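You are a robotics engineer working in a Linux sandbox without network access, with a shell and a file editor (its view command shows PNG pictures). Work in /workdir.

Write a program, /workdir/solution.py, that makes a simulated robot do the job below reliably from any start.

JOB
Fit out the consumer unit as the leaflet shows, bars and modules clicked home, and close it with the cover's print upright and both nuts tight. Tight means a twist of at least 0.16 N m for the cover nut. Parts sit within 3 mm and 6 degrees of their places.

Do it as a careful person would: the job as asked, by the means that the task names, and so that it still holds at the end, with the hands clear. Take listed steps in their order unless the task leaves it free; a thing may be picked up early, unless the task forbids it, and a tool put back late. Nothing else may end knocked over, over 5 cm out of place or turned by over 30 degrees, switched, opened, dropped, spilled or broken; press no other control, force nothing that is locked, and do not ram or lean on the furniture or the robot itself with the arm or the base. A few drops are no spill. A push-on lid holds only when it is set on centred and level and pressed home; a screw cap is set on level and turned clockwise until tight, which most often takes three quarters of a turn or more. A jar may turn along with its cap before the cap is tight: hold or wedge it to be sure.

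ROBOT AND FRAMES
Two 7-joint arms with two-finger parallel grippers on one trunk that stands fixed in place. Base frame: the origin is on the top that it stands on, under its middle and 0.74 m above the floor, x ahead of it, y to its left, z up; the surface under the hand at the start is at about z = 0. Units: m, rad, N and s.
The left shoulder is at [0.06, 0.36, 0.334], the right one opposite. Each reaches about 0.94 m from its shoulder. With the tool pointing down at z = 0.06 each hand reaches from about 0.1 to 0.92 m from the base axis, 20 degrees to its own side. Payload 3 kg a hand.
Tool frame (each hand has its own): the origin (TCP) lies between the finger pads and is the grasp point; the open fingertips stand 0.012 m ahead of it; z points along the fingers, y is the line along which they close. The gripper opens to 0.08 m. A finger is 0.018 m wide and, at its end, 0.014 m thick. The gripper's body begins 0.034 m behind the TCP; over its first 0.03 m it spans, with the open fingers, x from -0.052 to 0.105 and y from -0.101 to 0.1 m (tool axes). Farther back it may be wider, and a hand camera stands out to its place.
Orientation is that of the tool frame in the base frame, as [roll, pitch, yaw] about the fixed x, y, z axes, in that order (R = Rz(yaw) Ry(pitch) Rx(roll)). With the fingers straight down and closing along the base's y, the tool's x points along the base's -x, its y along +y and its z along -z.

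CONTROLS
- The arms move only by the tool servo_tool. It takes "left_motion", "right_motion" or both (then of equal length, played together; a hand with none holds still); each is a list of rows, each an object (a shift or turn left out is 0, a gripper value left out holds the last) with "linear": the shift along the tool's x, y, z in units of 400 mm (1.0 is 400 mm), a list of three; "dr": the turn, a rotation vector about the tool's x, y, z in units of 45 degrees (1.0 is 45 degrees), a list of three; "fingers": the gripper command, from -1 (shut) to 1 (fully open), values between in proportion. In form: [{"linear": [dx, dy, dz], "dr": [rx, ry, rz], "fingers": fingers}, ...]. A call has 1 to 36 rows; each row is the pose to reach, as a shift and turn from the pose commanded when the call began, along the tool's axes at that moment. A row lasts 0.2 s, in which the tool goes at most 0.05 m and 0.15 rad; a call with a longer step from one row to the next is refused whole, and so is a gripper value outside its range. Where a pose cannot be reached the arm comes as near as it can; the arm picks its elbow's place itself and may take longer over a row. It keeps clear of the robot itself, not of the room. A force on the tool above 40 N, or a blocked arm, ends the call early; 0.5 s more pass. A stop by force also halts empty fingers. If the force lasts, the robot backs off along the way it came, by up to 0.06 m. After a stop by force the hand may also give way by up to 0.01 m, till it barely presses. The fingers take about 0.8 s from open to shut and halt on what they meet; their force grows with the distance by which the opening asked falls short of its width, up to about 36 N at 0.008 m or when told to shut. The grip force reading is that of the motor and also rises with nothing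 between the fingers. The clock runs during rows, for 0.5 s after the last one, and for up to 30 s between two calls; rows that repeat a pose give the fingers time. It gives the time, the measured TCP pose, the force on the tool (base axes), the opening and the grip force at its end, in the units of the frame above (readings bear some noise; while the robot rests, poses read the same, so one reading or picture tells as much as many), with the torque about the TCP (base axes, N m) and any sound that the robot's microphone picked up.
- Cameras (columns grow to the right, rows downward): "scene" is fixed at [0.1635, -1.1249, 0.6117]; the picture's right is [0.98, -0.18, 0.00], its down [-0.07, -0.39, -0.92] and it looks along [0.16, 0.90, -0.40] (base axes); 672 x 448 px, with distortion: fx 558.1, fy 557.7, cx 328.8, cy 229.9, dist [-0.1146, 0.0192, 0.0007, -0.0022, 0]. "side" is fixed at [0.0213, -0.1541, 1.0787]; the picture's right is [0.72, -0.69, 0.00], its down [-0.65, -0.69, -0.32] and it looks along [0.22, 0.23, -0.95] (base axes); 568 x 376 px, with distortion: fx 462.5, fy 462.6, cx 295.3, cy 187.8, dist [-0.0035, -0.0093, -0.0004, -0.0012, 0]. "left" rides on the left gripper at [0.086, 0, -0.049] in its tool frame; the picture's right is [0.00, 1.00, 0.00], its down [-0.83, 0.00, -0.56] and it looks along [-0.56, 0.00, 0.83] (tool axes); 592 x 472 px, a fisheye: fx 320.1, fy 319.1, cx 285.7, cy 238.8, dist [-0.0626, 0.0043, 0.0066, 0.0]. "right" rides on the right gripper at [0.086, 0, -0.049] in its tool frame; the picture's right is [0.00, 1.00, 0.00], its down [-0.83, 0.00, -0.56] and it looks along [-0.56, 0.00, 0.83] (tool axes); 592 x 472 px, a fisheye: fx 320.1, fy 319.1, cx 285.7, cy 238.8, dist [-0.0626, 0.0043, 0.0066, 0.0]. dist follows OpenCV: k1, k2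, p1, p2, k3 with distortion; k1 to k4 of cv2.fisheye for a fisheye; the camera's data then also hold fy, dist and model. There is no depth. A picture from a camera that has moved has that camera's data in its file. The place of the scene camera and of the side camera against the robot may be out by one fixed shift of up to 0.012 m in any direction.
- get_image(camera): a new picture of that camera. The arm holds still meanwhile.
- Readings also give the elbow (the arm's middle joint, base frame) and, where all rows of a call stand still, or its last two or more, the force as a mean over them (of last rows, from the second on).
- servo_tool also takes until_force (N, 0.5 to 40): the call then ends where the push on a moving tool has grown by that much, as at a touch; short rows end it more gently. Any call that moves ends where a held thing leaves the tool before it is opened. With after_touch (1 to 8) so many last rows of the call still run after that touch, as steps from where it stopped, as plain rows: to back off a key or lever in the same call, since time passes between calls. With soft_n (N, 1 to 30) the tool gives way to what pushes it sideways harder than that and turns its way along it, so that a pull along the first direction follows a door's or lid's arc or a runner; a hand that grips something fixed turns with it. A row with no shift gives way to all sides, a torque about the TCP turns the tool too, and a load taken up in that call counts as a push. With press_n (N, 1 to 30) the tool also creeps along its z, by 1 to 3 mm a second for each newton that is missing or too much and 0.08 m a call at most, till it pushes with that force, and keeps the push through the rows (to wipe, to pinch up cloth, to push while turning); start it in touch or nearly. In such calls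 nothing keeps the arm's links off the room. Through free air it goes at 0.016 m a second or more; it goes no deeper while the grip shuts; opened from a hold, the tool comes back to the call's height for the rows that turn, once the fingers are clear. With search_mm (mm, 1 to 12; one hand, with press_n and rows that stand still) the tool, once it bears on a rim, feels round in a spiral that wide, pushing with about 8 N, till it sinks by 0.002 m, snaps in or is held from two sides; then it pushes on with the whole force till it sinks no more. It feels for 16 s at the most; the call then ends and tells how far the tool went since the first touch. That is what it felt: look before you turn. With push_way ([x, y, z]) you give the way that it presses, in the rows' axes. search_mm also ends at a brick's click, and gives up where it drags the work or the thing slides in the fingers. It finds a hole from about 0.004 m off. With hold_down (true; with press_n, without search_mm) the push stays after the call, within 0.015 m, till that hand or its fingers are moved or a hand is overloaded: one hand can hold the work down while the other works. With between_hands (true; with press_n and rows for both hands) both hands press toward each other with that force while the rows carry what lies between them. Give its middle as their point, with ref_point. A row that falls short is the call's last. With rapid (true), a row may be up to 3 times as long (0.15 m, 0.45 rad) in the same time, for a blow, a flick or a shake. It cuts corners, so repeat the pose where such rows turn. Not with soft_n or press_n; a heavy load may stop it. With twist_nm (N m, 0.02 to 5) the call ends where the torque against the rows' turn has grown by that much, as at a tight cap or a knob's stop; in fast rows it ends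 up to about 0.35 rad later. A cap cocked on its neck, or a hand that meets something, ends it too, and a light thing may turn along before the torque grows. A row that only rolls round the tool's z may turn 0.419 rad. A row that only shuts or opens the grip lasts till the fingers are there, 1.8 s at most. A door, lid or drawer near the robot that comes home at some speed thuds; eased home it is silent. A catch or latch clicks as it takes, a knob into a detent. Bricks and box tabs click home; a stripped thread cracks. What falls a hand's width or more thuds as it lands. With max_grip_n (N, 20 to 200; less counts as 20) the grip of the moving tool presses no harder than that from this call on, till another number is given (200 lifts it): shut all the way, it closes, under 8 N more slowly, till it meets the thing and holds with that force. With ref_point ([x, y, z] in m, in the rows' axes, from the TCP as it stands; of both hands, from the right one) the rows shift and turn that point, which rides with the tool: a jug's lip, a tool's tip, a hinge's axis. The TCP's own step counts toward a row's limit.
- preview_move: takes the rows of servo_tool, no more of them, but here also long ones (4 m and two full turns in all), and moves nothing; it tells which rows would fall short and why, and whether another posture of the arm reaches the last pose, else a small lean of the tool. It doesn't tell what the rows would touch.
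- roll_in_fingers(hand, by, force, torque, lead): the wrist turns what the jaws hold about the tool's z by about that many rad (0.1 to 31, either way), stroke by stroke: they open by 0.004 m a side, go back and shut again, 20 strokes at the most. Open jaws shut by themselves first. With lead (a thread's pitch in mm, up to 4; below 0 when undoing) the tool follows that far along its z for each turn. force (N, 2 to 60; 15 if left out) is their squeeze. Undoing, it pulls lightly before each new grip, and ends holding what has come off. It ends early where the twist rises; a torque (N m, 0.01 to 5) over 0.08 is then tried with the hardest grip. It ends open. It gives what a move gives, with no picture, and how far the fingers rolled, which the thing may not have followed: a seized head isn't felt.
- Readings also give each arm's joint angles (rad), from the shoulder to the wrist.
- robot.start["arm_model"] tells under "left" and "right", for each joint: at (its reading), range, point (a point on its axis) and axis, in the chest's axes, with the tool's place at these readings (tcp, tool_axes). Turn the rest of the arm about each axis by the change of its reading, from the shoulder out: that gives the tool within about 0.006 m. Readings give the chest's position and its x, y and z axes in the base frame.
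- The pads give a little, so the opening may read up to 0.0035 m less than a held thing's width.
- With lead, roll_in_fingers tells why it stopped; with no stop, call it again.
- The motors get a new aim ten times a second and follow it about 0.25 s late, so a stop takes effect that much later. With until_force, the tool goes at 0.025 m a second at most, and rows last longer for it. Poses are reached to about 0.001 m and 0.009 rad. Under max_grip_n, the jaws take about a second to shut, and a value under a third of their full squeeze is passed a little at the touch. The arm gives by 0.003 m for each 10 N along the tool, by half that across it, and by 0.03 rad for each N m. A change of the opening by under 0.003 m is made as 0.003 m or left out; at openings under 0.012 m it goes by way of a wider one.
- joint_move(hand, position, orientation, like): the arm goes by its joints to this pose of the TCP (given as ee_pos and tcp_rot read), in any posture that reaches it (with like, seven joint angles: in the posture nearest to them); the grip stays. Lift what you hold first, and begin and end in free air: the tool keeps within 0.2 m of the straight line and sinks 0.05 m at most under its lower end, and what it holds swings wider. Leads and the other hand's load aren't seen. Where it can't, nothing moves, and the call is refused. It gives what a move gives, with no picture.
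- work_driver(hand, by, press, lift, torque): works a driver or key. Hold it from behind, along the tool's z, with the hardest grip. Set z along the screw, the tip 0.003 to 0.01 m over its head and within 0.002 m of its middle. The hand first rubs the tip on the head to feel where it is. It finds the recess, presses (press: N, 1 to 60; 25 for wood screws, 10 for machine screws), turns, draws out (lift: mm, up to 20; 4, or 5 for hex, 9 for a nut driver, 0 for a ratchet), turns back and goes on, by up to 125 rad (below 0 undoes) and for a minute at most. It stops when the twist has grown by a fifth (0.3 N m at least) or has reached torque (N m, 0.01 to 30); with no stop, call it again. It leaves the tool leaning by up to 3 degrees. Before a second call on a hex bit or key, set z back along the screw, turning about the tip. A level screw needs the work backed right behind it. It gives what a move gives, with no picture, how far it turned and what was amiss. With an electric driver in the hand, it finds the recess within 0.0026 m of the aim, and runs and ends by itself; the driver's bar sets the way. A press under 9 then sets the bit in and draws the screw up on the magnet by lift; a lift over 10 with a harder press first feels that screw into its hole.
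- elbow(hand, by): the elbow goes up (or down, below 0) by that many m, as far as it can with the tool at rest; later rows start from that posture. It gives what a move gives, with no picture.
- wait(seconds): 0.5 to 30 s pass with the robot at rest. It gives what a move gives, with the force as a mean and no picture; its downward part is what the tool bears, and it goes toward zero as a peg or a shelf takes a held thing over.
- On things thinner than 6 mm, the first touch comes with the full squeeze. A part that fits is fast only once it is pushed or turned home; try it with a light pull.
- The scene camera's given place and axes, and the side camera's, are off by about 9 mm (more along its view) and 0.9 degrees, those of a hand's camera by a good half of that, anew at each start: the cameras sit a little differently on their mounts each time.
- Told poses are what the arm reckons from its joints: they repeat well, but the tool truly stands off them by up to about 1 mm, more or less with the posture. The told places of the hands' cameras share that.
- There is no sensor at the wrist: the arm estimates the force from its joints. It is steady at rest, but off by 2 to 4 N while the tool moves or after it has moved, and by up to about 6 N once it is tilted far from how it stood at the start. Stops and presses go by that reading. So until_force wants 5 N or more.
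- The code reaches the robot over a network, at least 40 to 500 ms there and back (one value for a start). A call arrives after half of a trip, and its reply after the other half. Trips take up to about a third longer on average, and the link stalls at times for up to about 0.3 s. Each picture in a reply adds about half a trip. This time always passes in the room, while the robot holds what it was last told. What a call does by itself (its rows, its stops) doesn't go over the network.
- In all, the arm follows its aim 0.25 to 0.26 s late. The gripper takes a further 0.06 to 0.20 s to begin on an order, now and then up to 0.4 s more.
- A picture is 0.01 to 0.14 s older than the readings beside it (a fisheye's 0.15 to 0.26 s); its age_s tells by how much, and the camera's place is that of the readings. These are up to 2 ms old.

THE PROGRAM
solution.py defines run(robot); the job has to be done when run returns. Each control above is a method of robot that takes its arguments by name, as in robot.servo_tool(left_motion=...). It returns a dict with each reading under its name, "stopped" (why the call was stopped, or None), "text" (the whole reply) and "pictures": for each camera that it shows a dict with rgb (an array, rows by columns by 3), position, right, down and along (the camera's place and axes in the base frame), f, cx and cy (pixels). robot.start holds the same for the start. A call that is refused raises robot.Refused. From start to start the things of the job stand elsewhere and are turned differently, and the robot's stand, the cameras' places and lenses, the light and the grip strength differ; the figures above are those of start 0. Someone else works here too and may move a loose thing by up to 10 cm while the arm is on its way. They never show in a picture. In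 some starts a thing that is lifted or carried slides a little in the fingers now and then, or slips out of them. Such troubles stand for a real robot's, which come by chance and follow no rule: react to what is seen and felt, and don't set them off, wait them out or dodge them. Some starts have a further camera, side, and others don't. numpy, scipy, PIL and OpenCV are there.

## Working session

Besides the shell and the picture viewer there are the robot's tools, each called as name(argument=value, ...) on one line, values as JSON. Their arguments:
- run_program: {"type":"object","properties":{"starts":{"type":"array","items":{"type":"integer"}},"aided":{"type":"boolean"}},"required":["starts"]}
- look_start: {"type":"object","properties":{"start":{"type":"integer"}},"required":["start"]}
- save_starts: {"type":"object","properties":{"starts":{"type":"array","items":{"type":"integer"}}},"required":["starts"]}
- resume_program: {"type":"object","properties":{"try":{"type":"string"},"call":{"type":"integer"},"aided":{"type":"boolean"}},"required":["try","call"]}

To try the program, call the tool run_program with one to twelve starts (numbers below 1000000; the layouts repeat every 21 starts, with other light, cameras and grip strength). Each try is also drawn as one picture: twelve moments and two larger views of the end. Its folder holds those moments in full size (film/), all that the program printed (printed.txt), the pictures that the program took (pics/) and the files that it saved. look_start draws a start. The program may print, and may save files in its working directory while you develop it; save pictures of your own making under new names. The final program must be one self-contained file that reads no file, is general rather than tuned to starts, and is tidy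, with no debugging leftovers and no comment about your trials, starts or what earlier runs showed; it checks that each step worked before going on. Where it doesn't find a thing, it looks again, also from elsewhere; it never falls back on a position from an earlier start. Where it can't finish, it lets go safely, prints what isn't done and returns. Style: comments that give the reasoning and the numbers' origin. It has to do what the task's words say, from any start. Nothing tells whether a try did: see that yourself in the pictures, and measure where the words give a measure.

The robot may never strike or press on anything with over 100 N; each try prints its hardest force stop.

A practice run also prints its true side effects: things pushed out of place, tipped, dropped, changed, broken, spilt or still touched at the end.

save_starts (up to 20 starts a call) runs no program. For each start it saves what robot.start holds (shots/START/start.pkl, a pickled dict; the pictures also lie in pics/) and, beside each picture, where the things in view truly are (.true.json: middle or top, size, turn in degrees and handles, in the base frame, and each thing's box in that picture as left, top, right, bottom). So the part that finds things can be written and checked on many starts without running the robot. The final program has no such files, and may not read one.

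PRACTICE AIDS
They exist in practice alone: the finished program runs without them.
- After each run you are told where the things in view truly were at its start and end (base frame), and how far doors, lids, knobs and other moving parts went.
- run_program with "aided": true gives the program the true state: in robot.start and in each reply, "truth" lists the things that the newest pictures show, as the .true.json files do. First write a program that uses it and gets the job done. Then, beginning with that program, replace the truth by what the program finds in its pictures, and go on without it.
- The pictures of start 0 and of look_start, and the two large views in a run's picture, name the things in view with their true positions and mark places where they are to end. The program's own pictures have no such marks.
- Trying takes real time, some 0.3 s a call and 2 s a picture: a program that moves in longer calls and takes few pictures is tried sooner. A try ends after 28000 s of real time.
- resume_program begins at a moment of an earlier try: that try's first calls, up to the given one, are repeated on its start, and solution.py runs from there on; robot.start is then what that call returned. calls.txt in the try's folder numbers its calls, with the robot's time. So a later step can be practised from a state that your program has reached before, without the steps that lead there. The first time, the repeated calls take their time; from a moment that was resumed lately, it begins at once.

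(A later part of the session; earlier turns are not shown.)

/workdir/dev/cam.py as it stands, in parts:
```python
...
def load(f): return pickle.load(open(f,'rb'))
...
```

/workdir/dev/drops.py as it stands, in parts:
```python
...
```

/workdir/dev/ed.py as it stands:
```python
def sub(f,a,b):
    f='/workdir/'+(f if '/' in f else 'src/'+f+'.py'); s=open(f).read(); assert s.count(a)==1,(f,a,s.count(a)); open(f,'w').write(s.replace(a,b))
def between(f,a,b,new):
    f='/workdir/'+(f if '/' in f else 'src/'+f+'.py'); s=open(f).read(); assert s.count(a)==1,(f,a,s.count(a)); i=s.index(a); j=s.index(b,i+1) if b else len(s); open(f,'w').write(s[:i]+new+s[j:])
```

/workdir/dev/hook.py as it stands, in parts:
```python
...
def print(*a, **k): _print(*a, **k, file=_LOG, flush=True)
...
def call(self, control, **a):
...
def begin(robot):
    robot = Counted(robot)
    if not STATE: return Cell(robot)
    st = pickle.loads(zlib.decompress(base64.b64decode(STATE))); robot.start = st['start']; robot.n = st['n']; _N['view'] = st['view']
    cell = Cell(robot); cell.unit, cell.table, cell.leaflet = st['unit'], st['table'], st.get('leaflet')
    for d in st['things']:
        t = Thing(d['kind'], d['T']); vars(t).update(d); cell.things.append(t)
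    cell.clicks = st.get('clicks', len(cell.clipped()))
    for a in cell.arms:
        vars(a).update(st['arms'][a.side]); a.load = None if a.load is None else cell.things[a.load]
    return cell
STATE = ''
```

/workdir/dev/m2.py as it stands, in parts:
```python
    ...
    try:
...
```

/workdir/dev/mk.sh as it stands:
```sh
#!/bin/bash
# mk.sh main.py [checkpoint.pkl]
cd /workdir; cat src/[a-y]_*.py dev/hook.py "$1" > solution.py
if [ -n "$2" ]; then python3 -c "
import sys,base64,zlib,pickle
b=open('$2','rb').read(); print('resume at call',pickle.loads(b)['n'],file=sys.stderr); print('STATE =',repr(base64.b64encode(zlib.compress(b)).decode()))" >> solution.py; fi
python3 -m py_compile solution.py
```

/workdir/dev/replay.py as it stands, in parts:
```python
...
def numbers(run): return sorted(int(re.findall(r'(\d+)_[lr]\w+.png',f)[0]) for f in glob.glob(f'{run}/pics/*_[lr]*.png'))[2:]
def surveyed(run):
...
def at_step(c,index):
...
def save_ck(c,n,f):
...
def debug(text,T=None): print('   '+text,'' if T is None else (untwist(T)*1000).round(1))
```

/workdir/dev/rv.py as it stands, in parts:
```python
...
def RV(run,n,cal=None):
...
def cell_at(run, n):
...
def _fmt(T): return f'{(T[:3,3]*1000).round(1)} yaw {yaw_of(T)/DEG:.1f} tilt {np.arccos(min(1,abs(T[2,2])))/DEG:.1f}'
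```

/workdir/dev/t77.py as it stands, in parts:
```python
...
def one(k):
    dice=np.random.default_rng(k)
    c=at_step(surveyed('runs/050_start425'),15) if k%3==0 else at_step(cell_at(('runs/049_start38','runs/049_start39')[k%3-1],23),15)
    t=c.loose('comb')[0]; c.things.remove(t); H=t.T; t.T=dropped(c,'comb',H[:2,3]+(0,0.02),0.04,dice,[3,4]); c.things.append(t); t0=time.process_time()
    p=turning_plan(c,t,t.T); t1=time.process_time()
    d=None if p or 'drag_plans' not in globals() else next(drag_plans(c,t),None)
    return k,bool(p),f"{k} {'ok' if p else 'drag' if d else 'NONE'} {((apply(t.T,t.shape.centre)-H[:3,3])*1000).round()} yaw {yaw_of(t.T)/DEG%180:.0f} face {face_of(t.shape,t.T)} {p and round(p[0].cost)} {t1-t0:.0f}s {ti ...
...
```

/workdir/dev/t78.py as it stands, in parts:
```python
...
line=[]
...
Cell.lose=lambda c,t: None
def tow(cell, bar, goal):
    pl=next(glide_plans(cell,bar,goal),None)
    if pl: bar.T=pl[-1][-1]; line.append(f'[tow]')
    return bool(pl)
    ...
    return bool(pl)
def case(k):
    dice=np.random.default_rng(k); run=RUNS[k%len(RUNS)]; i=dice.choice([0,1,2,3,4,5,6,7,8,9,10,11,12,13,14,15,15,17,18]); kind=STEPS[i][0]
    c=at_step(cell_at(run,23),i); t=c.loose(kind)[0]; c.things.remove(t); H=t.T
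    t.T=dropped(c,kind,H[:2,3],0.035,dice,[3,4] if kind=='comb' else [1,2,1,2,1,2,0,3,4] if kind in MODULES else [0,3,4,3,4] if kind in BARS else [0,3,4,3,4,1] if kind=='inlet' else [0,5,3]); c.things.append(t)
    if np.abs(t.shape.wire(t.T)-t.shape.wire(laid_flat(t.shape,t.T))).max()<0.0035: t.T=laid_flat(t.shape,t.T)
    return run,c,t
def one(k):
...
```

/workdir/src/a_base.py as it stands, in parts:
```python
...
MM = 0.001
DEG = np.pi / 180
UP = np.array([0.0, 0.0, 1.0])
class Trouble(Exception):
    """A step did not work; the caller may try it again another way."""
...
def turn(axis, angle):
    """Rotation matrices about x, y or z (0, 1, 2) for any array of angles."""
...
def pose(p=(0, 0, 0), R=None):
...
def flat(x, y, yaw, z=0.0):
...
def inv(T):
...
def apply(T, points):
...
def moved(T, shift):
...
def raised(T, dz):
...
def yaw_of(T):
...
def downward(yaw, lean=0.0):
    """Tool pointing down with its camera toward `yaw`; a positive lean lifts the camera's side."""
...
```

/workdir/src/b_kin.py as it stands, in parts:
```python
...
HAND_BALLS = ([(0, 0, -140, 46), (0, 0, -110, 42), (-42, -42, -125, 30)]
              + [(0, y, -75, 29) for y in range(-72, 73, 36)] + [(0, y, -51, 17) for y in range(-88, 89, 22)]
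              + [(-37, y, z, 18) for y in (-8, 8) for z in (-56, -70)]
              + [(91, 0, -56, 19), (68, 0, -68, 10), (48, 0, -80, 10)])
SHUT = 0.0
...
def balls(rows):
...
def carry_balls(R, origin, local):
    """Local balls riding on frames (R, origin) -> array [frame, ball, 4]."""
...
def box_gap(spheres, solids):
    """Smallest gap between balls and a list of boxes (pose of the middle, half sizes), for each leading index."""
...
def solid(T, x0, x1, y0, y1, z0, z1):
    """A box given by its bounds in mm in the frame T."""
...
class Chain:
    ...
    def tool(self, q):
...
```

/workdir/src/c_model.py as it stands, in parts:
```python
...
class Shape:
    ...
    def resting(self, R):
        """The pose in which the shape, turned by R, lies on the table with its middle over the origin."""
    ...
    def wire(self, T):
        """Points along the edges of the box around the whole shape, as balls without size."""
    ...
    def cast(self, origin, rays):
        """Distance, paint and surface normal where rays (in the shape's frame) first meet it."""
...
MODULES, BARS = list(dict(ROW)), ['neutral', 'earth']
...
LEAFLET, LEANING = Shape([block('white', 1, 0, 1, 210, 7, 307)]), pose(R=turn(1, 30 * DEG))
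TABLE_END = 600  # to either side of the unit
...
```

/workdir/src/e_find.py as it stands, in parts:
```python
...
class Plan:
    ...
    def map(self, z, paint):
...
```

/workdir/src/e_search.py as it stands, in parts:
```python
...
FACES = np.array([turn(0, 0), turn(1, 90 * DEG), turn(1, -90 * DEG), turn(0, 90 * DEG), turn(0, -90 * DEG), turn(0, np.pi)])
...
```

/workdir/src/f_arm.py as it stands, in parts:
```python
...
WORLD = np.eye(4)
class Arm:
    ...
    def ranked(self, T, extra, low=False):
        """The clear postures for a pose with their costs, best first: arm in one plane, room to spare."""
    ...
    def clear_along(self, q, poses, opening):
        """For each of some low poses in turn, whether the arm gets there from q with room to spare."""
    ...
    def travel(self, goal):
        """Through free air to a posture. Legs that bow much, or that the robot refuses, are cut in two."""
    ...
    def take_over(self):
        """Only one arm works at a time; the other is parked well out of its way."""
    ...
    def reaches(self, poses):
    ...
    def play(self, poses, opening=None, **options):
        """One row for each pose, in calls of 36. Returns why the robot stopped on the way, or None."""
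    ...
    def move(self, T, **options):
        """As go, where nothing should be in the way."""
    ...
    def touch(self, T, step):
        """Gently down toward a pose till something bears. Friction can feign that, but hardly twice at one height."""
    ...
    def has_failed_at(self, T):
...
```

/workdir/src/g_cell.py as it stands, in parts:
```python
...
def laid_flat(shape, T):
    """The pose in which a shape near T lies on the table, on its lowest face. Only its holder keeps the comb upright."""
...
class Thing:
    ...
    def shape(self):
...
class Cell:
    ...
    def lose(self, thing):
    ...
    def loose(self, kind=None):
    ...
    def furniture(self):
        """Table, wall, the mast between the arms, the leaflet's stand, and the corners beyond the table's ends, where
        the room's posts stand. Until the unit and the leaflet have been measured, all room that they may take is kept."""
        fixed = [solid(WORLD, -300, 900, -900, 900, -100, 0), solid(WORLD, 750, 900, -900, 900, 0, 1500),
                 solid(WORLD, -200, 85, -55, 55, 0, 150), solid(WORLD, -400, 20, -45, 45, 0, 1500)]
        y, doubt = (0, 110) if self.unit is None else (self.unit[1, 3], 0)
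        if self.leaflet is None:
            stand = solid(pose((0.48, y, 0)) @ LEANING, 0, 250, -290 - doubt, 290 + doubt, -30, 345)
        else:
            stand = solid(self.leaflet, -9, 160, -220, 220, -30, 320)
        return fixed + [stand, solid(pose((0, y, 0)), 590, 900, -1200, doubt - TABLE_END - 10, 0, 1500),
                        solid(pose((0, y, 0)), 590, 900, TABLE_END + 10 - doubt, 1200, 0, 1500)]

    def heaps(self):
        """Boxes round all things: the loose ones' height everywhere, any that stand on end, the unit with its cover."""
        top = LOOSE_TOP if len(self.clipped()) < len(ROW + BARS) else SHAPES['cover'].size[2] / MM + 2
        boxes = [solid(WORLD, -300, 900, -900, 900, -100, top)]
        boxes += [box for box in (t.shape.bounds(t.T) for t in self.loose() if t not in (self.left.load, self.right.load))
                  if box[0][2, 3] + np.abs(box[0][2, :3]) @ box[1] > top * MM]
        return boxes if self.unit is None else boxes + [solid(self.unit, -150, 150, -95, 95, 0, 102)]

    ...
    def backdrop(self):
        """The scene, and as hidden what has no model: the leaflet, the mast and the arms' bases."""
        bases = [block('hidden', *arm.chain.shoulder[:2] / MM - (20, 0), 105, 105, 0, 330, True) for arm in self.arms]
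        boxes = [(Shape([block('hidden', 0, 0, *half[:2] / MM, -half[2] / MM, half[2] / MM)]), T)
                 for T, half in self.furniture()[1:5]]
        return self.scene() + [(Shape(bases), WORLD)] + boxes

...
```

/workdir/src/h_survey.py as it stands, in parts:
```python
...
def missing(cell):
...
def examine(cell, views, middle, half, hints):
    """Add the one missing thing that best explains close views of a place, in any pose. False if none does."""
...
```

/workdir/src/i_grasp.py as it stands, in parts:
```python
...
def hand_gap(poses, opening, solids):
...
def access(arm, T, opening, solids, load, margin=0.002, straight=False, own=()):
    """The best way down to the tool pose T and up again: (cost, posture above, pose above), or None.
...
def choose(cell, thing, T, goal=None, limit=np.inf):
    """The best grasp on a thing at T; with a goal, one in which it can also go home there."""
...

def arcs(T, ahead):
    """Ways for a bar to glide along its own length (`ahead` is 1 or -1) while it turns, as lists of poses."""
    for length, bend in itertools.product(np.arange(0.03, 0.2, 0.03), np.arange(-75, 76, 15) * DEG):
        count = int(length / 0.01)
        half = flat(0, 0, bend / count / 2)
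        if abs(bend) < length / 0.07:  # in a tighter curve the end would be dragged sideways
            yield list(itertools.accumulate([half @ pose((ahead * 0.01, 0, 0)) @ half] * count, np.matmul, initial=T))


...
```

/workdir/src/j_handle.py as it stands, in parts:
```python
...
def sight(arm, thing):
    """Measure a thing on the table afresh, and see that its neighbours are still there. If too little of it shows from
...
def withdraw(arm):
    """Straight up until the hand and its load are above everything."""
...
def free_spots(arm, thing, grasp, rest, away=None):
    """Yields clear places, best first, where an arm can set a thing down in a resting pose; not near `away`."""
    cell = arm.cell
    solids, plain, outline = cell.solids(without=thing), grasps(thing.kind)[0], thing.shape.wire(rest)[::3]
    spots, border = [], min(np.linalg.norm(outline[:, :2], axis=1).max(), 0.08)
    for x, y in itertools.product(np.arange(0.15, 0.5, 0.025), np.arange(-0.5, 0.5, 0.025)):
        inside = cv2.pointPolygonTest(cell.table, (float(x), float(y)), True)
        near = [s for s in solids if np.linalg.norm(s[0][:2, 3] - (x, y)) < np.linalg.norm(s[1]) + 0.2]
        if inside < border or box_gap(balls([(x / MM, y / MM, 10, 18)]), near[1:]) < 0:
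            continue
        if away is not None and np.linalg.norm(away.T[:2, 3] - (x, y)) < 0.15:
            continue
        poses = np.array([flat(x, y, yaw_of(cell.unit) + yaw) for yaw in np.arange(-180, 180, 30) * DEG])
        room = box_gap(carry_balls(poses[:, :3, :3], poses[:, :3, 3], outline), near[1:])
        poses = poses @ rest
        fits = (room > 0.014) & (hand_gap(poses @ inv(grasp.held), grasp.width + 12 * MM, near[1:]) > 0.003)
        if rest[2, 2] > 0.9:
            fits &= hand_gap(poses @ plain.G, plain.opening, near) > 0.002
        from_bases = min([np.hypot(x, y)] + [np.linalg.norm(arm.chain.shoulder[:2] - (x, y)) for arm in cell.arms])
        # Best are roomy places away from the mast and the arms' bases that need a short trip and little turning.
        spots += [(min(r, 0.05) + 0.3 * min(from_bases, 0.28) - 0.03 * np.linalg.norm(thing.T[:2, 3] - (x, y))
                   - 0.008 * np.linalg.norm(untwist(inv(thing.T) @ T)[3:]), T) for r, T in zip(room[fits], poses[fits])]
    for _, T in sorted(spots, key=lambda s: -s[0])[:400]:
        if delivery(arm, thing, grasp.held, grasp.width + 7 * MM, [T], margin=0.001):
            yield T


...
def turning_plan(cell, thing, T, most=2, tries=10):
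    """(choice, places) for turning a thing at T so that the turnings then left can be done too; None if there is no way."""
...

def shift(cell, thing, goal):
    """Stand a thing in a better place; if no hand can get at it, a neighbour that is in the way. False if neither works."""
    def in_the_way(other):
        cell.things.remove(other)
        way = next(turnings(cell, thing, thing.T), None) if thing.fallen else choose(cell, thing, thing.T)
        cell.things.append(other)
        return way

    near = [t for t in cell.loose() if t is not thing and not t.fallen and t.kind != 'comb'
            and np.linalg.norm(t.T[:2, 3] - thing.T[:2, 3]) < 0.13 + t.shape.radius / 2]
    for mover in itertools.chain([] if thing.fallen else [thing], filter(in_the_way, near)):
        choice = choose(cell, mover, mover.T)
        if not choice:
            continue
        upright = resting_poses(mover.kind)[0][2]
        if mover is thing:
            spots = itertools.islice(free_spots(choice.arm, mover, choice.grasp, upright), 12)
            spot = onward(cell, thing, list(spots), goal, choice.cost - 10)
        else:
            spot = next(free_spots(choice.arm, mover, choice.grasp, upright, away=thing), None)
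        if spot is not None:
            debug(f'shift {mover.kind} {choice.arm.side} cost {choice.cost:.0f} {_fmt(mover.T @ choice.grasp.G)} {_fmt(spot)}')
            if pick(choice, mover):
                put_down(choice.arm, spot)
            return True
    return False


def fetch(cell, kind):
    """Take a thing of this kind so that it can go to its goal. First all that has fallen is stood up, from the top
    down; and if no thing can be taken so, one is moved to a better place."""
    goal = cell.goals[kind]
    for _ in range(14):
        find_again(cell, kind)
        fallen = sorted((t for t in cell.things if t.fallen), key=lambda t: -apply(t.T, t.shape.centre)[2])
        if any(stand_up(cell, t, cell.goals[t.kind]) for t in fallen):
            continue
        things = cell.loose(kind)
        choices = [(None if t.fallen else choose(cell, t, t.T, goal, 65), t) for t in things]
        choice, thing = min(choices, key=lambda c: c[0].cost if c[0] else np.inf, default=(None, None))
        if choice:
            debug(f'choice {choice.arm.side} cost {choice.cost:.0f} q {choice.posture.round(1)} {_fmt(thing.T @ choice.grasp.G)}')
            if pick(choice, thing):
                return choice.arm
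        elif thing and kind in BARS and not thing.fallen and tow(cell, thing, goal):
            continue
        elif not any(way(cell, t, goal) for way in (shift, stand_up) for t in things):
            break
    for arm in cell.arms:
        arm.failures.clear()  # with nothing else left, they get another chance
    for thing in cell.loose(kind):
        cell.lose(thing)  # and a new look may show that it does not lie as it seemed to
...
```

```bash
cd /workdir; python3 - <<'E'
exec(open('/workdir/dev/ed.py').read())
between('i_grasp','def arcs(T, ahead):',None,'''# ---------------------------------------------------------------- towing what cannot be grasped where it lies

def arcs(T, ahead):
    """Ways for a bar to glide along its own length (`ahead` is 1 or -1) while it turns, as lists of poses."""
    for length, bend in itertools.product(np.arange(0.03, 0.2, 0.03), np.arange(-75, 76, 15) * DEG):
        count = int(length / 0.01)
        half = flat(0, 0, bend / count / 2)
        if abs(bend) < length / 0.07:  # in a tighter curve the end would be dragged sideways
            yield list(itertools.accumulate([half @ pose((ahead * 0.01, 0, 0)) @ half] * count, np.matmul, initial=T))


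def slides(T, spot):
    """Ways for a thing at T to follow a spot on it that goes straight in any direction and turns meanwhile."""
    for count, heading, bend in itertools.product((3, 6, 10, 15), np.arange(0, 360, 15) * DEG, (0, -4 * DEG, 4 * DEG)):
        x, y = 0.01 * np.cos(heading), 0.01 * np.sin(heading)
        yield [spot @ flat(i * x, i * y, i * bend) @ inv(spot) @ T for i in range(count + 1)]


def tow_spots(thing):
    """Yields level poses on a thing's top, with x along the thing, and the paths on which it can be drawn from there.
    A standing bar goes only lengthwise and by its front end, or it would topple."""
    if thing.kind in BARS and not thing.fallen:
        yield from ((thing.T @ pose((ahead * 0.03, 0, 0.022)), arcs(thing.T, ahead)) for ahead in (-1, 1))
        return
    body, half = max(thing.shape.solids(thing.T), key=lambda box: box[1].prod())
    along = body[:3, half.argmax()] * half.max()
    for share in (0, -0.7, 0.7)[:3 if half.max() > 0.02 else 1]:
        above = body[:3, 3] + share * along + UP
        depth = thing.shape.cast(apply(inv(thing.T), above), -thing.T[2:3, :3])[0][0]
        spot = pose(above - depth * UP, turn(2, np.arctan2(along[1], along[0])))
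        yield spot, slides(thing.T, spot)


def fingerholds(cell, thing, spot, solids):
    """Ways to set the shut fingertips on a spot, best first: (cost, arm, the tool's pose on the thing, way down)."""
    found = []
    for yaw, lean in itertools.product(range(0, 360, 15), (55, 50, 45, 35, 20, 5, -20, -30, -40)):
        # The fingertips' lower edge is 9 mm off the tool's axis and 12 mm ahead of the TCP.
        T = spot @ pose(R=downward(yaw * DEG, lean * DEG)) @ pose((0.009 * np.sign(lean), 0, -0.012))
        hand = apply(T, balls(HAND_BALLS)[:, :3])
        from_bases = min(np.linalg.norm(hand[:, :2] - arm.chain.shoulder[:2], axis=1).min() for arm in cell.arms)
        if from_bases < 0.105 or hand_gap([raised(T, 0.005)], SHUT, thing.shape.solids(thing.T)) < 0:
            continue
        for arm in cell.arms:
            way = not arm.has_failed_at(T) and access(arm, T, SHUT, solids, np.zeros((1, 4)), TOW_GAP)
            if way:
                found.append((way[0] + 0.3 * abs(lean) + 0.3 * abs(yaw % 180 - 90), arm, inv(thing.T) @ T, way))
    return sorted(found, key=lambda hold: hold[0])


def glide_plans(cell, thing, useful):
    """Beside an arm's base, the leaflet or the unit there may be no room for the hand's long side. Fingertips on a
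    thing's top can tow it elsewhere, best to a pose for which `useful` holds.

    Yields (arm, the tool's pose on the thing, way down, the thing's poses), the most promising first.
    """
    solids, outline = cell.solids(without=thing), thing.shape.wire(WORLD)[::3]
    bases = np.array([arm.chain.shoulder[:2] for arm in cell.arms])
    ends = []
    for spot, paths in tow_spots(thing):
        holds = fingerholds(cell, thing, spot, solids)
        # The hand that takes the thing across its length will reach 100 mm to both sides.
        middle = pose(apply(thing.T, thing.shape.centre), spot[:3, :3])
        across = apply(inv(thing.T) @ middle, [(0, y, 0.05) for y in (-0.1, 0, 0.1)])
        for path in paths if holds else ():
            poses = np.array(path)
            points = carry_balls(poses[:, :3, :3], poses[:, :3, 3], outline)
            room = np.minimum(box_gap(points, solids[1:]),
                              np.linalg.norm(points[..., None, :2] - bases, axis=-1).min(axis=(1, 2)) - 0.075)
            inside = [cv2.pointPolygonTest(cell.table, tuple(map(float, T[:2, 3])), True) for T in (path[0], path[-1])]
            if room.min() > min(room[0] - 0.001, 0.008) and inside[1] > min(inside[0], 0.02):
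                sides = apply(path[-1], across)
                free = min(np.linalg.norm(sides[:, None, :2] - bases, axis=-1).min() - 0.12,
                           box_gap(np.c_[sides, np.zeros(3)], solids[1:]), 0.03)
                ends.append((free + 0.5 * min(room[-1], 0.03) - 0.0005 * len(path), path, holds))
    for choosy in (True, False):
        for _, path, holds in sorted(ends, key=lambda end: -end[0])[:100]:
            tows = (hold for hold in holds if hand_gap(path @ hold[2], SHUT, solids).min() > TOW_GAP
                    and all(hold[1].clear_along(hold[3][1], [hold[3][2], *(path @ hold[2])], SHUT)))
            tow = next(tows, None)
            if tow and (not choosy or useful(laid_flat(thing.shape, path[-1]))):
                yield tow[1:] + (path,)
''')
sub('i_grasp','DIP = 9 ','TOW_GAP = 4 * MM  # kept between a hand that tows and all else\nDIP = 9 ')
between('j_handle','def tow(cell, bar, goal):','def shift(','''def tow_plans(cell, thing, goal):
    def useful(T):
        return turning_plan(cell, thing, T, tries=3) if thing.fallen else choose(cell, thing, T, goal, limit=65)

    return itertools.islice(glide_plans(cell, thing, useful), 0, 60, 3)


def tow(cell, thing, goal):
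    """Draw a thing out of a corner with the fingertips. False if no hand can."""
    for arm, G, (_, posture, above), path in tow_plans(cell, thing, goal):
        arm.take_over()
        arm.failures.append(path[0] @ G)  # if the thing does not come along, another hold is tried
        arm.travel(posture)
        sight(arm, thing)
        tools, above = thing.T @ inv(path[0]) @ path @ G, thing.T @ inv(path[0]) @ above
        debug(f'tow {arm.side} {_fmt(tools[0])} -> {_fmt(tools[-1])}')
        if not arm.reaches([above, *tools]):
            continue
        way = (above - tools[0])[:3, 3] / (above - tools[0])[2, 3]
        arm.move(above, opening=SHUT)
        arm.move(moved(tools[0], 0.012 * way), step=0.015)
        arm.move(raised(tools[0], 0.005), step=0.004)
        arm.touch(raised(tools[0], -0.004), 0.001)
        # One more millimetre adds about 4 N, so that the fingertips stay on through the arm's small errors.
        sink = arm.tool[2, 3] - tools[0][2, 3] - MM
        arm.play([raised(T, sink) for T in tools], until_force=25)
        thing.T = laid_flat(thing.shape, arm.tool @ inv(G))
        withdraw(arm)
        if thing.fallen or thing.kind not in BARS:
            cell.lose(thing)
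        return True
    return False


''')
sub('j_handle','for way in (shift, stand_up) for t in things','for way in (shift, stand_up, tow) for t in things')
between('dev/t78.py','def tow(cell, bar','def case(','''def tow(cell, thing, goal):
    pl=next(tow_plans(cell,thing,goal),None)
    if pl: line.append(f"[{'drag' if thing.fallen or thing.kind not in BARS else 'tow'} {len(pl[-1])}]"); thing.T=laid_flat(thing.shape,pl[-1][-1])
    return bool(pl)
def cell0(run):
    st=load(f'{run}/ck_survey.pkl'); c=cell_at(run,1); c.unit,c.leaflet=st['unit'],st['leaflet']; c.things=[Thing(d['kind'],d['T']) for d in st['things']]; return c
RUNS=[r for r in RUNS if not missing(cell0(r))]
''')
sub('dev/t78.py','cell_at(run,23)','cell0(run)')
sub('dev/t77.py',"None if p or 'drag_plans' not in globals() else next(drag_plans(c,t),None)","None if p else next(tow_plans(c,t,None),None)")
E
cat > dev/t74.py <<'E'
exec(open('/workdir/dev/replay.py').read())
run='runs/050_start425'; c=at_step(surveyed(run),15); t=c.loose('comb')[0]; t.T=load(f'{run}/comb934.pkl'); t0=time.time()
for arm,G,way,path in itertools.islice(tow_plans(c,t,None),2): print(arm.side,_fmt(path[0]@G),_fmt(path[-1]@G),bool(turning_plan(c,t,laid_flat(t.shape,path[-1]))),time.time()-t0)
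print(time.time()-t0)
E
python3 dev/t74.py; python3 dev/t77.py 5 19 52
```

```text
right [ 475.8 -258.9   32. ] yaw -41.3 tilt 5.0 [ 387.9 -316.9   32. ] yaw -81.3 tilt 5.0 True 11.782434225082397
right [ 475.8 -258.9   32. ] yaw -41.3 tilt 5.0 [ 343.5 -344.6   32. ] yaw -101.3 tilt 5.0 True 29.372393369674683
29.372915267944336
5 drag [-32. -33.   1.] yaw 100 face None None 1s 17s
19 drag [-58.  44.  -1.] yaw 104 face 3 None 1s 14s
52 drag [-33.  30.  -1.] yaw 88 face 3 None 0s 6s
0 3
```

```bash
cd /workdir; python3 - <<'E'
exec(open('/workdir/dev/ed.py').read())
sub('dev/hook.py',"    return cell\nSTATE","    if st.get('fresh'):\n        cell.call('wait', seconds=0.5)\n        for a in cell.arms: a.aim = a.tool\n    return cell\nSTATE")
E
cat >> dev/replay.py <<'E'
def call_of(run,n):
    return [int(l.split()[0]) for l in open(f'{run}/calls.txt') if 'get_image' in l][numbers(run).index(n)]
E
cat > dev/t74.py <<'E'
exec(open('/workdir/dev/replay.py').read())
run='runs/050_start425'; c=at_step(surveyed(run),15); t=c.loose('comb')[0]; t.T=load(f'{run}/comb934.pkl'); save_ck(c,call_of(run,950),f'{run}/ck_a.pkl')
run='runs/050_start534'; c=at_step(surveyed(run),15); t=c.loose('comb')[0]; save_ck(c,call_of(run,991),f'{run}/ck_b.pkl'); t.T=load(f'{run}/comb1125.pkl'); save_ck(c,call_of(run,1049),f'{run}/ck_a.pkl')
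print(call_of(run,1049),call_of(run,991),call_of(run,1026))
E
python3 dev/t74.py; (timeout 3000 python3 dev/t78.py 'range(200)' > view/t78.txt 2>&1 &) ; sed 's/0, 99/0, 16/' dev/m2.py > dev/m5.py; dev/mk.sh dev/m5.py runs/050_start425/ck_a.pkl
```

```text
990 934 968resume at call 887
```

resume_program(try="050_start425", call=887, aided=true)

```text
start 425: the program ran to its end; ended at 2957 s after 637 calls; force stops 1, the hardest at 40 N; side effects: none; picture: runs/052_start425/film.png
truly, at the start (base frame, m): cable inlet middle [0.231, -0.102, 0.012], turned -75.0 degrees; cable inlet middle [0.238, -0.186, 0.012], turned -95.0 degrees; comb busbar middle [0.485, -0.37, 0.015], turned -90.0 degrees; consumer unit cover middle [0.378, 0.26, 0.028], turned -89.0 degrees; neutral bar middle [0.174, 0.113, 0.011], turned -67.0 degrees; earth bar middle [0.225, 0.254, 0.011], turned -84.0 degrees; red main switch middle [0.377, -0.443, 0.037], turned -91.0 degrees; yellow trip switch middle [0.375, -0.313, 0.037], turned -94.0 degrees; purple marked breaker middle [0.265, -0.448, 0.037], turned -92.0 degrees; blue marked breaker middle [0.15, -0.178, 0.037], turned -85.0 degrees; blue marked breaker middle [0.27, -0.499, 0.037], turned -105.0 degrees; black marked breaker middle [0.238, -0.301, 0.037], turned -93.0 degrees; green marked breaker middle [0.165, -0.538, 0.037], turned -116.0 degrees; green marked breaker middle [0.258, -0.39, 0.037], turned -85.0 degrees; stair timer module middle [0.383, -0.368, 0.035], turned -93.0 degrees; blank module middle [0.405, -0.503, 0.033], turned -72.0 degrees
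truly, at the end (base frame, m): cable inlet middle [0.272, -0.16, 0.033], turned -90.0 degrees; cable inlet middle [0.271, -0.04, 0.033], turned -90.0 degrees; comb busbar middle [0.518, -0.255, 0.004], turned -91.0 degrees; consumer unit cover middle [0.378, 0.26, 0.028], turned -89.0 degrees; neutral bar middle [0.422, -0.04, 0.036], turned -90.0 degrees; earth bar middle [0.422, -0.16, 0.036], turned -90.0 degrees; red main switch middle [0.36, -0.001, 0.059], turned -90.0 degrees; yellow trip switch middle [0.36, -0.037, 0.059], turned -90.0 degrees; purple marked breaker middle [0.36, -0.064, 0.059], turned -90.0 degrees; blue marked breaker middle [0.36, -0.1, 0.06], turned -90.0 degrees; blue marked breaker middle [0.36, -0.082, 0.059], turned -90.0 degrees; black marked breaker middle [0.36, -0.118, 0.06], turned -90.0 degrees; green marked breaker middle [0.36, -0.154, 0.059], turned -90.0 degrees; green marked breaker middle [0.36, -0.136, 0.059], turned -90.0 degrees; stair timer module middle [0.36, -0.172, 0.058], turned -90.0 degrees; blank module middle [0.36, -0.19, 0.055], turned -90.0 degrees
gave up the comb could not be fitted
```

```bash
cd /workdir; cat view/t78.txt; wc -l runs/052_start425/log.txt; head -90 runs/052_start425/log.txt | cut -c1-170 | sed 's/   v[0-9]*\(   v[0-9]*\)*   v/ ..v/'
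```

```text
42 FAIL start31 earth [224. 396.   7.] yaw 34 face 3 [0. 1. 0.] cov:l11 > cov:l11 > cov:l11 > cov:l11 > cov:l11 > cov:l11 > cov:l11 > cov:l11 > cov:l11 > cov:l11 > cov:l11 > cov:l11 > cov:l11 > cov:l11 > 28s
46 ok start28 black [  96. -230.    9.] yaw 4 face 1 [-1.  0.  0.] [drag 4] bla:l300 > bla:r53 > bla:l14 51s
139 ok start37 blue [ 231. -381.    9.] yaw 162 face 2 [1. 0. 0.] [drag 7] blu:r291 > blu:r42 > blu:r17 39s
186 ok start31 neutral [167. 280.   7.] yaw 40 face 4 [ 0. -1.  0.] [drag 11] neu:r113 > neu:l32 > neu:r33 31s
192 FAIL start36 comb [ 535. -214.   13.] yaw 167 face None [-0.14 -0.99  0.  ] com:r52 > com:r207 > com:r207 > com:r207 > com:r207 > com:r207 > com:r207 > com:r207 > com:r207 > com:r207 > com:r207 > com:r207 > com:r207 > com:r207 > 100s
196 198
62 runs/052_start425/log.txt
STEP 15 comb
   v0   sight comb 0.19 6.6 0.7 0.6 31 -315 33
comb: the comb is no longer in its place
 ..v3   suspects 0.10 [ 0.36 -0.1   0.04] 
 ..v8   examine comb 1.26 0.83 [ 0.517 -0.255  0.004] [-0.    1.    0.08] 
comb: no hand can get at the comb
 ..v11   suspects 0.10 [ 0.36 -0.1   0.04] 
 ..v16   examine comb 1.26 0.83 [ 0.517 -0.255  0.004] [-0.01  1.    0.06] 
comb: no hand can get at the comb
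 ..v19   suspects 0.10 [ 0.36 -0.1   0.04] 
 ..v24   examine comb 1.26 0.84 [ 0.517 -0.255  0.004] [-0.01  1.    0.07] 
comb: no hand can get at the comb
 ..v27   suspects 0.10 [ 0.36 -0.1   0.04] 
 ..v32   examine comb 1.24 0.84 [ 0.517 -0.255  0.004] [-0.01  1.    0.06] 
comb: no hand can get at the comb
 ..v35   suspects 0.10 [ 0.36 -0.1   0.04] 
 ..v40   examine comb 1.23 0.84 [ 0.517 -0.255  0.004] [-0.01  1.    0.05] 
comb: no hand can get at the comb
 ..v43   suspects 0.10 [ 0.36 -0.1   0.04] 
 ..v48   examine comb 1.28 0.85 [ 0.517 -0.255  0.004] [-0.01  1.    0.04] 
comb: no hand can get at the comb
 ..v51   suspects 0.10 [ 0.36 -0.1   0.04] 
 ..v56   examine comb 1.26 0.85 [ 0.517 -0.255  0.004] [-0.01  1.    0.03] 
comb: no hand can get at the comb
 ..v59   suspects 0.10 [ 0.36 -0.1   0.04] 
 ..v64   examine comb 1.25 0.84 [ 0.517 -0.255  0.004] [-0.01  1.    0.06] 
comb: no hand can get at the comb
 ..v67   suspects 0.10 [ 0.36 -0.1   0.04] 
 ..v72   examine comb 1.23 0.85 [ 0.517 -0.255  0.004] [-0.01  1.    0.04] 
comb: no hand can get at the comb
 ..v75   suspects 0.10 [ 0.36 -0.1   0.04] 
 ..v80   examine comb 1.26 0.85 [ 0.517 -0.255  0.004] [-0.01  1.    0.04] 
comb: no hand can get at the comb
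 ..v83   suspects 0.10 [ 0.36 -0.1   0.04] 
 ..v88   examine comb 1.24 0.84 [ 0.517 -0.255  0.004] [-0.    1.    0.05] 
comb: no hand can get at the comb
 ..v91   suspects 0.10 [ 0.36 -0.1   0.04] 
 ..v96   examine comb 1.23 0.85 [ 0.517 -0.255  0.004] [-0.01  1.    0.05] 
comb: no hand can get at the comb
 ..v99   suspects 0.10 [ 0.36 -0.1   0.04] 
 ..v104   examine comb 1.23 0.84 [ 0.517 -0.255  0.004] [-0.01  1.    0.05] 
comb: no hand can get at the comb
 ..v107   suspects 0.10 [ 0.36 -0.1   0.04] 
 ..v112   examine comb 1.22 0.83 [ 0.517 -0.255  0.004] [-0.01  1.    0.04] 
comb: no hand can get at the comb
 ..v115   suspects 0.10 [ 0.36 -0.1   0.04] 
 ..v120   examine comb 1.25 0.83 [ 0.517 -0.255  0.004] [-0.01  1.    0.06] 
comb: no hand can get at the comb
 ..v123   suspects 0.10 [ 0.36 -0.1   0.04] 
 ..v128   examine comb 0.47 0.38 [ 0.404 -0.032  0.045] [-0.01  0.14  0.99] 
 ..v133   examine comb 1.25 0.87 [ 0.517 -0.255  0.004] [-0.01  1.    0.01] 
comb: no hand can get at the comb
 ..v136   suspects 0.10 [ 0.36 -0.1   0.04] 
 ..v141   examine comb 1.25 0.84 [ 0.517 -0.255  0.004] [-0.01  1.    0.04] 
comb: no hand can get at the comb
 ..v144   suspects 0.10 [ 0.36 -0.1   0.04] 
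 ..v149   examine comb 1.24 0.84 [ 0.517 -0.255  0.004] [-0.01  1.    0.05] 
comb: no hand can get at the comb
 ..v152   suspects 0.10 [ 0.36 -0.1   0.04] 
 ..v157   examine comb 0.42 0.33 [ 0.285 -0.116  0.023] [-0.01  0.38  0.92] 
 ..v162   examine comb 1.26 0.86 [ 0.517 -0.255  0.004] [-0.01  1.    0.02] 
comb: no hand can get at the comb
```

```bash
cd /workdir; Q=runs/052_start425; python3 dev/sheet.py view/a.png 3 0.75 $Q/v004.png $Q/v006.png $Q/v008.png; python3 - <<'E'
exec(open('/workdir/dev/replay.py').read())
c=cell_at('runs/052_start425',8); print(apply(c.leaflet,[(0,-.21,.007),(0,.21,.007),(-.009,-.22,0)]))
E
```

```text
Traceback (most recent call last):
  File "<stdin>", line 2, in <module>
  File "<string>", line 16, in cell_at
  File "<string>", line 8, in load
FileNotFoundError: [Errno 2] No such file or directory: 'runs/052_start425/ck_survey.pkl'
```

View /workdir/view/a.png

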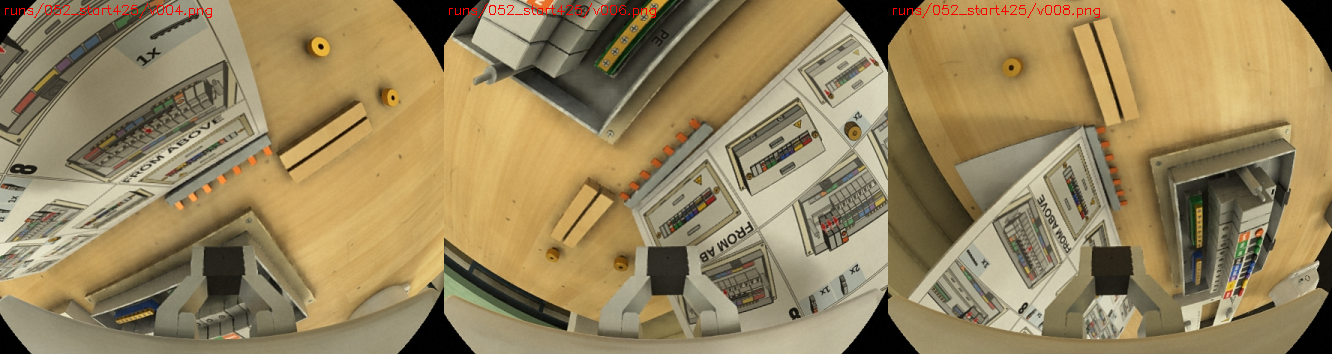

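```bash
cd /workdir; python3 - <<'E'
exec(open('/workdir/dev/ed.py').read())
between('g_cell',"        if self.leaflet is None:\n            stand","    def heaps",'''        if self.leaflet is None:
            stand = [solid(pose((0.48, y, 0)) @ LEANING, 0, 250, -290 - doubt, 290 + doubt, -30, 345)]
        else:  # only at its foot, where what slides off it comes to lie, may the fingers go close
            stand = [solid(self.leaflet, -2, 160, -213, 213, -30, 320), solid(self.leaflet, -9, 160, -220, 220, 45, 320)]
        return fixed + stand + [solid(pose((0, y, 0)), 590, 900, -1200, doubt - TABLE_END - 10, 0, 1500),
                                solid(pose((0, y, 0)), 590, 900, TABLE_END + 10 - doubt, 1200, 0, 1500)]

''')
sub('g_cell','self.furniture()[1:5]','self.furniture()[1:-2]')
sub('i_grasp','TOW_GAP = 4 * MM','TOW_GAP = 2.5 * MM')
sub('j_handle','np.linalg.norm(away.T[:2, 3] - (x, y)) < 0.15:','np.linalg.norm(away.T[:2, 3] - (x, y)) < 0.14 + thing.shape.radius / 2:')
E
cp runs/050_start425/ck_a.pkl runs/052_start425/ck_survey.pkl
cat > dev/t74.py <<'E'
exec(open('/workdir/dev/replay.py').read())
run='runs/052_start425'; c=at_step(surveyed('runs/050_start425'),15); c.things.remove(c.loose('comb')[0])
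print(apply(c.leaflet,[(0,-.21,.0),(0,.21,.0)]))
examine(c,[RV(run,n) for n in range(4,9)],np.array([0.51,-0.26,0.01]),0.1,[]); t=c.things[-1]; pickle.dump(t.T,open(run+'/comb.pkl','wb')); t0=time.time()
print(bool(turning_plan(c,t,t.T)))
for arm,G,way,path in itertools.islice(tow_plans(c,t,None),1): print(arm.side,_fmt(path[0]@G),_fmt(path[-1]@G),bool(turning_plan(c,t,laid_flat(t.shape,path[-1]))),time.time()-t0)
print(time.time()-t0)
E
python3 dev/t74.py &
cat > dev/t79.py <<'E'
exec(open('/workdir/dev/t78.py').read().split("if __name__")[0])
def debug(text,T=None): print('   '+text[:150])
_f=find_again; N=[0]
def find_again(c,k):
    N[0]+=1
    if N[0]>5: raise Trouble('')
for k in map(int,sys.argv[1:]): N[0]=0; print(one(k))
E
python3 dev/t79.py 42 192; wait
```

```text
[[ 0.5238 -0.3198 -0.0002]
 [ 0.5419  0.0998  0.0002]]
   examine comb 1.59 0.83 [ 0.517 -0.255  0.004] [-0.    1.    0.09] 
False
1.3038945198059082
   turn earth left cost 388 w 0.022 [199.4 416.2  19. ] yaw -146.1 tilt 45.0 -> [145.5 232.8  19. ] yaw 120.2 tilt 45.0
   turn earth left cost 112 w 0.022 [153.  219.8  19. ] yaw 120.2 tilt 45.0 -> [156.  164.6  49. ] yaw -59.8 tilt 45.0
   turn earth left cost 32 w 0.014 [155.2 178.   76. ] yaw 30.2 tilt 60.0 -> [183.  175.1  17. ] yaw -179.8 tilt 30.0
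   choice right cost 34 q [1.2 0.3 0.1 2.2 0.3 0.7 1.1] [150.  175.   18.4] yaw -179.8 tilt 15.0
(True, '42 ok start31 earth [224. 396.   7.] yaw 34 face 3 [0. 1. 0.] [drag 4] ear:l388 > ear:l112 > ear:l32 > ear:r34 49s')
   turn comb right cost 52 w 0.011 [ 529.  -207.1   26.1] yaw 166.7 tilt 22.0 -> [ 412. -220.   71.] yaw 179.9 tilt 60.0
   turn comb right cost 207 w 0.008 [ 400. -225.   95.] yaw -90.1 tilt 0.0 -> [ 400. -225.   95.] yaw -90.1 tilt 0.0
   turn comb right cost 207 w 0.008 [ 400. -225.   95.] yaw -90.1 tilt 0.0 -> [ 400. -225.   95.] yaw -90.1 tilt 0.0
   turn comb right cost 207 w 0.008 [ 400. -225.   95.] yaw -90.1 tilt 0.0 -> [ 400. -225.   95.] yaw -90.1 tilt 0.0
   turn comb right cost 207 w 0.008 [ 400. -225.   95.] yaw -90.1 tilt 0.0 -> [ 400. -225.   95.] yaw -90.1 tilt 0.0
(False, '192 FAIL start36 comb [ 535. -214.   13.] yaw 167 face None [-0.14 -0.99  0.  ] com:r52 > com:r207 > com:r207 > com:r207 > com:r207 > 35s')
```

```bash
cd /workdir; python3 - <<'E'
exec(open('/workdir/dev/ed.py').read())
between('i_grasp',"    for yaw, lean in itertools.product(range(0, 360, 15), (55","        hand = apply(T","""    # The fingertips' edges are 9 mm off the tool's axis and 12 mm ahead of the TCP. The lower one goes on the spot;
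    # at a slight lean either will do.
    edges = [(lean, 0.009 * np.sign(lean)) for lean in (55, 50, 45, 35, 20, 0, -20, -30, -40)] + [(12, -0.009), (-12, 0.009)]
    for yaw, (lean, edge) in itertools.product(range(0, 360, 15), edges):
        T = spot @ pose(R=downward(yaw * DEG, lean * DEG)) @ pose((edge, 0, -0.012))
""")
sub('i_grasp','(0, -0.7, 0.7)','(0, -0.8, 0.8)')
E
python3 dev/t74.py &
cat > dev/t80.py <<'E'
exec(open('/workdir/dev/t78.py').read().split("if __name__")[0])
run,c,t=case(192); print(c.unit[:3,3])
for x in (0.25,0.325,0.4,0.475):
    print(x,' '.join(f'{y:.2f}:'+''.join((lambda ch: '.' if not ch else str(int(ch.cost/10)))(choose(c,t,flat(x,y,a*DEG)@t.shape.resting(FACES[1]),c.goals['comb'],65)) for a in range(0,360,30)) for y in (-0.45,-0.375,-0.3,-0.225)))
E
python3 dev/t80.py; wait
```

```text
[[ 0.5238 -0.3198 -0.0002]
 [ 0.5419  0.0998  0.0002]]
   examine comb 1.59 0.83 [ 0.517 -0.255  0.004] [-0.    0.99  0.13] 
False
right [ 511.1 -257.6   17.9] yaw -166.0 tilt 12.0 [ 485.3 -242.2   17.9] yaw -166.0 tilt 12.0 False 4.486804485321045
4.486979961395264
[0.3599 0.0496 0.    ]
0.25 -0.45:112.....2211 -0.38:112......211 -0.30:11........21 -0.23:1.........22
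0.325 -0.45:1222....222. -0.38:112.3...222. -0.30:11.......222 -0.23:1........322
0.4 -0.45:1222....22.. -0.38:122.....22.. -0.30:12.......2.2 -0.23:2.......5222
0.475 -0.45:..23.56333.. -0.38:.....5.533.. -0.30:.....5.533.. -0.23:......55332.
```

```bash
cd /workdir; python3 - <<'E'
exec(open('/workdir/dev/ed.py').read())
sub('j_handle','''    for _, T in sorted(spots, key=lambda s: -s[0])[:400]:
''','''    ranked, turns = [T for _, T in sorted(spots, key=lambda s: -s[0])], collections.defaultdict(itertools.count)
    # After the very best, all directions take turns, since a thing can be taken again only in some of them.
    ranked[24:] = sorted(ranked[24:], key=lambda T: next(turns[T[:3, :3].tobytes()]))
    for T in ranked[:400]:
''')
E
cat > dev/t80.py <<'E'
exec(open('/workdir/dev/t78.py').read().split("if __name__")[0])
def debug(text,T=None): print('   '+text[:150])
_t=tow
def tow(c,t,g):
    r=_t(c,t,g); print('towed',apply(t.T,t.shape.centre),yaw_of(t.T)/DEG); return r
c=at_step(surveyed('runs/050_start425'),15); t=c.loose('comb')[0]; t.T=load('runs/052_start425/comb.pkl'); t0=time.time()
try: fetch(c,'comb')
finally: print(line,time.time()-t0)
E
python3 dev/t79.py 192 & python3 dev/t80.py; wait
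```

```text
   turn comb right cost 52 w 0.011 [ 529.  -207.1   26.1] yaw 166.7 tilt 22.0 -> [ 412. -220.   71.] yaw 179.9 tilt 60.0
   choice right cost 19 q [0.1 0.5 0.1 1.9 0.2 2.2 0.2] [ 415.5 -275.   100. ] yaw 179.9 tilt 81.0
(True, '192 ok start36 comb [ 535. -214.   13.] yaw 167 face None [-0.14 -0.99  0.  ] com:r52 > com:r19 4s')
towed [ 0.4913 -0.2393  0.004 ] 89.03351404169385
towed [ 0.4918 -0.2093  0.004 ] 89.03351404169385
towed [ 0.4923 -0.1794  0.004 ] 89.03351404169385
towed [ 0.4841 -0.2082  0.004 ] 89.03351404169385
towed [ 0.4846 -0.1782  0.004 ] 89.03351404169385
towed [ 0.4851 -0.1482  0.004 ] 89.03351404169385
towed [ 0.4846 -0.1782  0.004 ] 89.03351404169385
towed [ 0.4851 -0.1482  0.004 ] 89.03351404169385
towed [ 0.4846 -0.1782  0.004 ] 89.03351404169385
towed [ 0.4851 -0.1482  0.004 ] 89.03351404169385
towed [ 0.4846 -0.1782  0.004 ] 89.03351404169385
towed [ 0.4851 -0.1482  0.004 ] 89.03351404169385
towed [ 0.4846 -0.1782  0.004 ] 89.03351404169385
towed [ 0.4851 -0.1482  0.004 ] 89.03351404169385
['[drag 4]', '[drag 4]', '[drag 4]', '[drag 4]', '[drag 4]', '[drag 4]', '[drag 4]', '[drag 4]', '[drag 4]', '[drag 4]', '[drag 4]', '[drag 4]', '[drag 4]', '[drag 4]'] 48.10735273361206Traceback (most recent call last):
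  File "/workdir/dev/t80.py", line 7, in <module>
    try: fetch(c,'comb')
         ~~~~~^^^^^^^^^^
  File "/workdir/src/j_handle.py", line 317, in fetch
    raise Trouble(f'no hand can get at the {kind}')
Trouble: no hand can get at the comb
```

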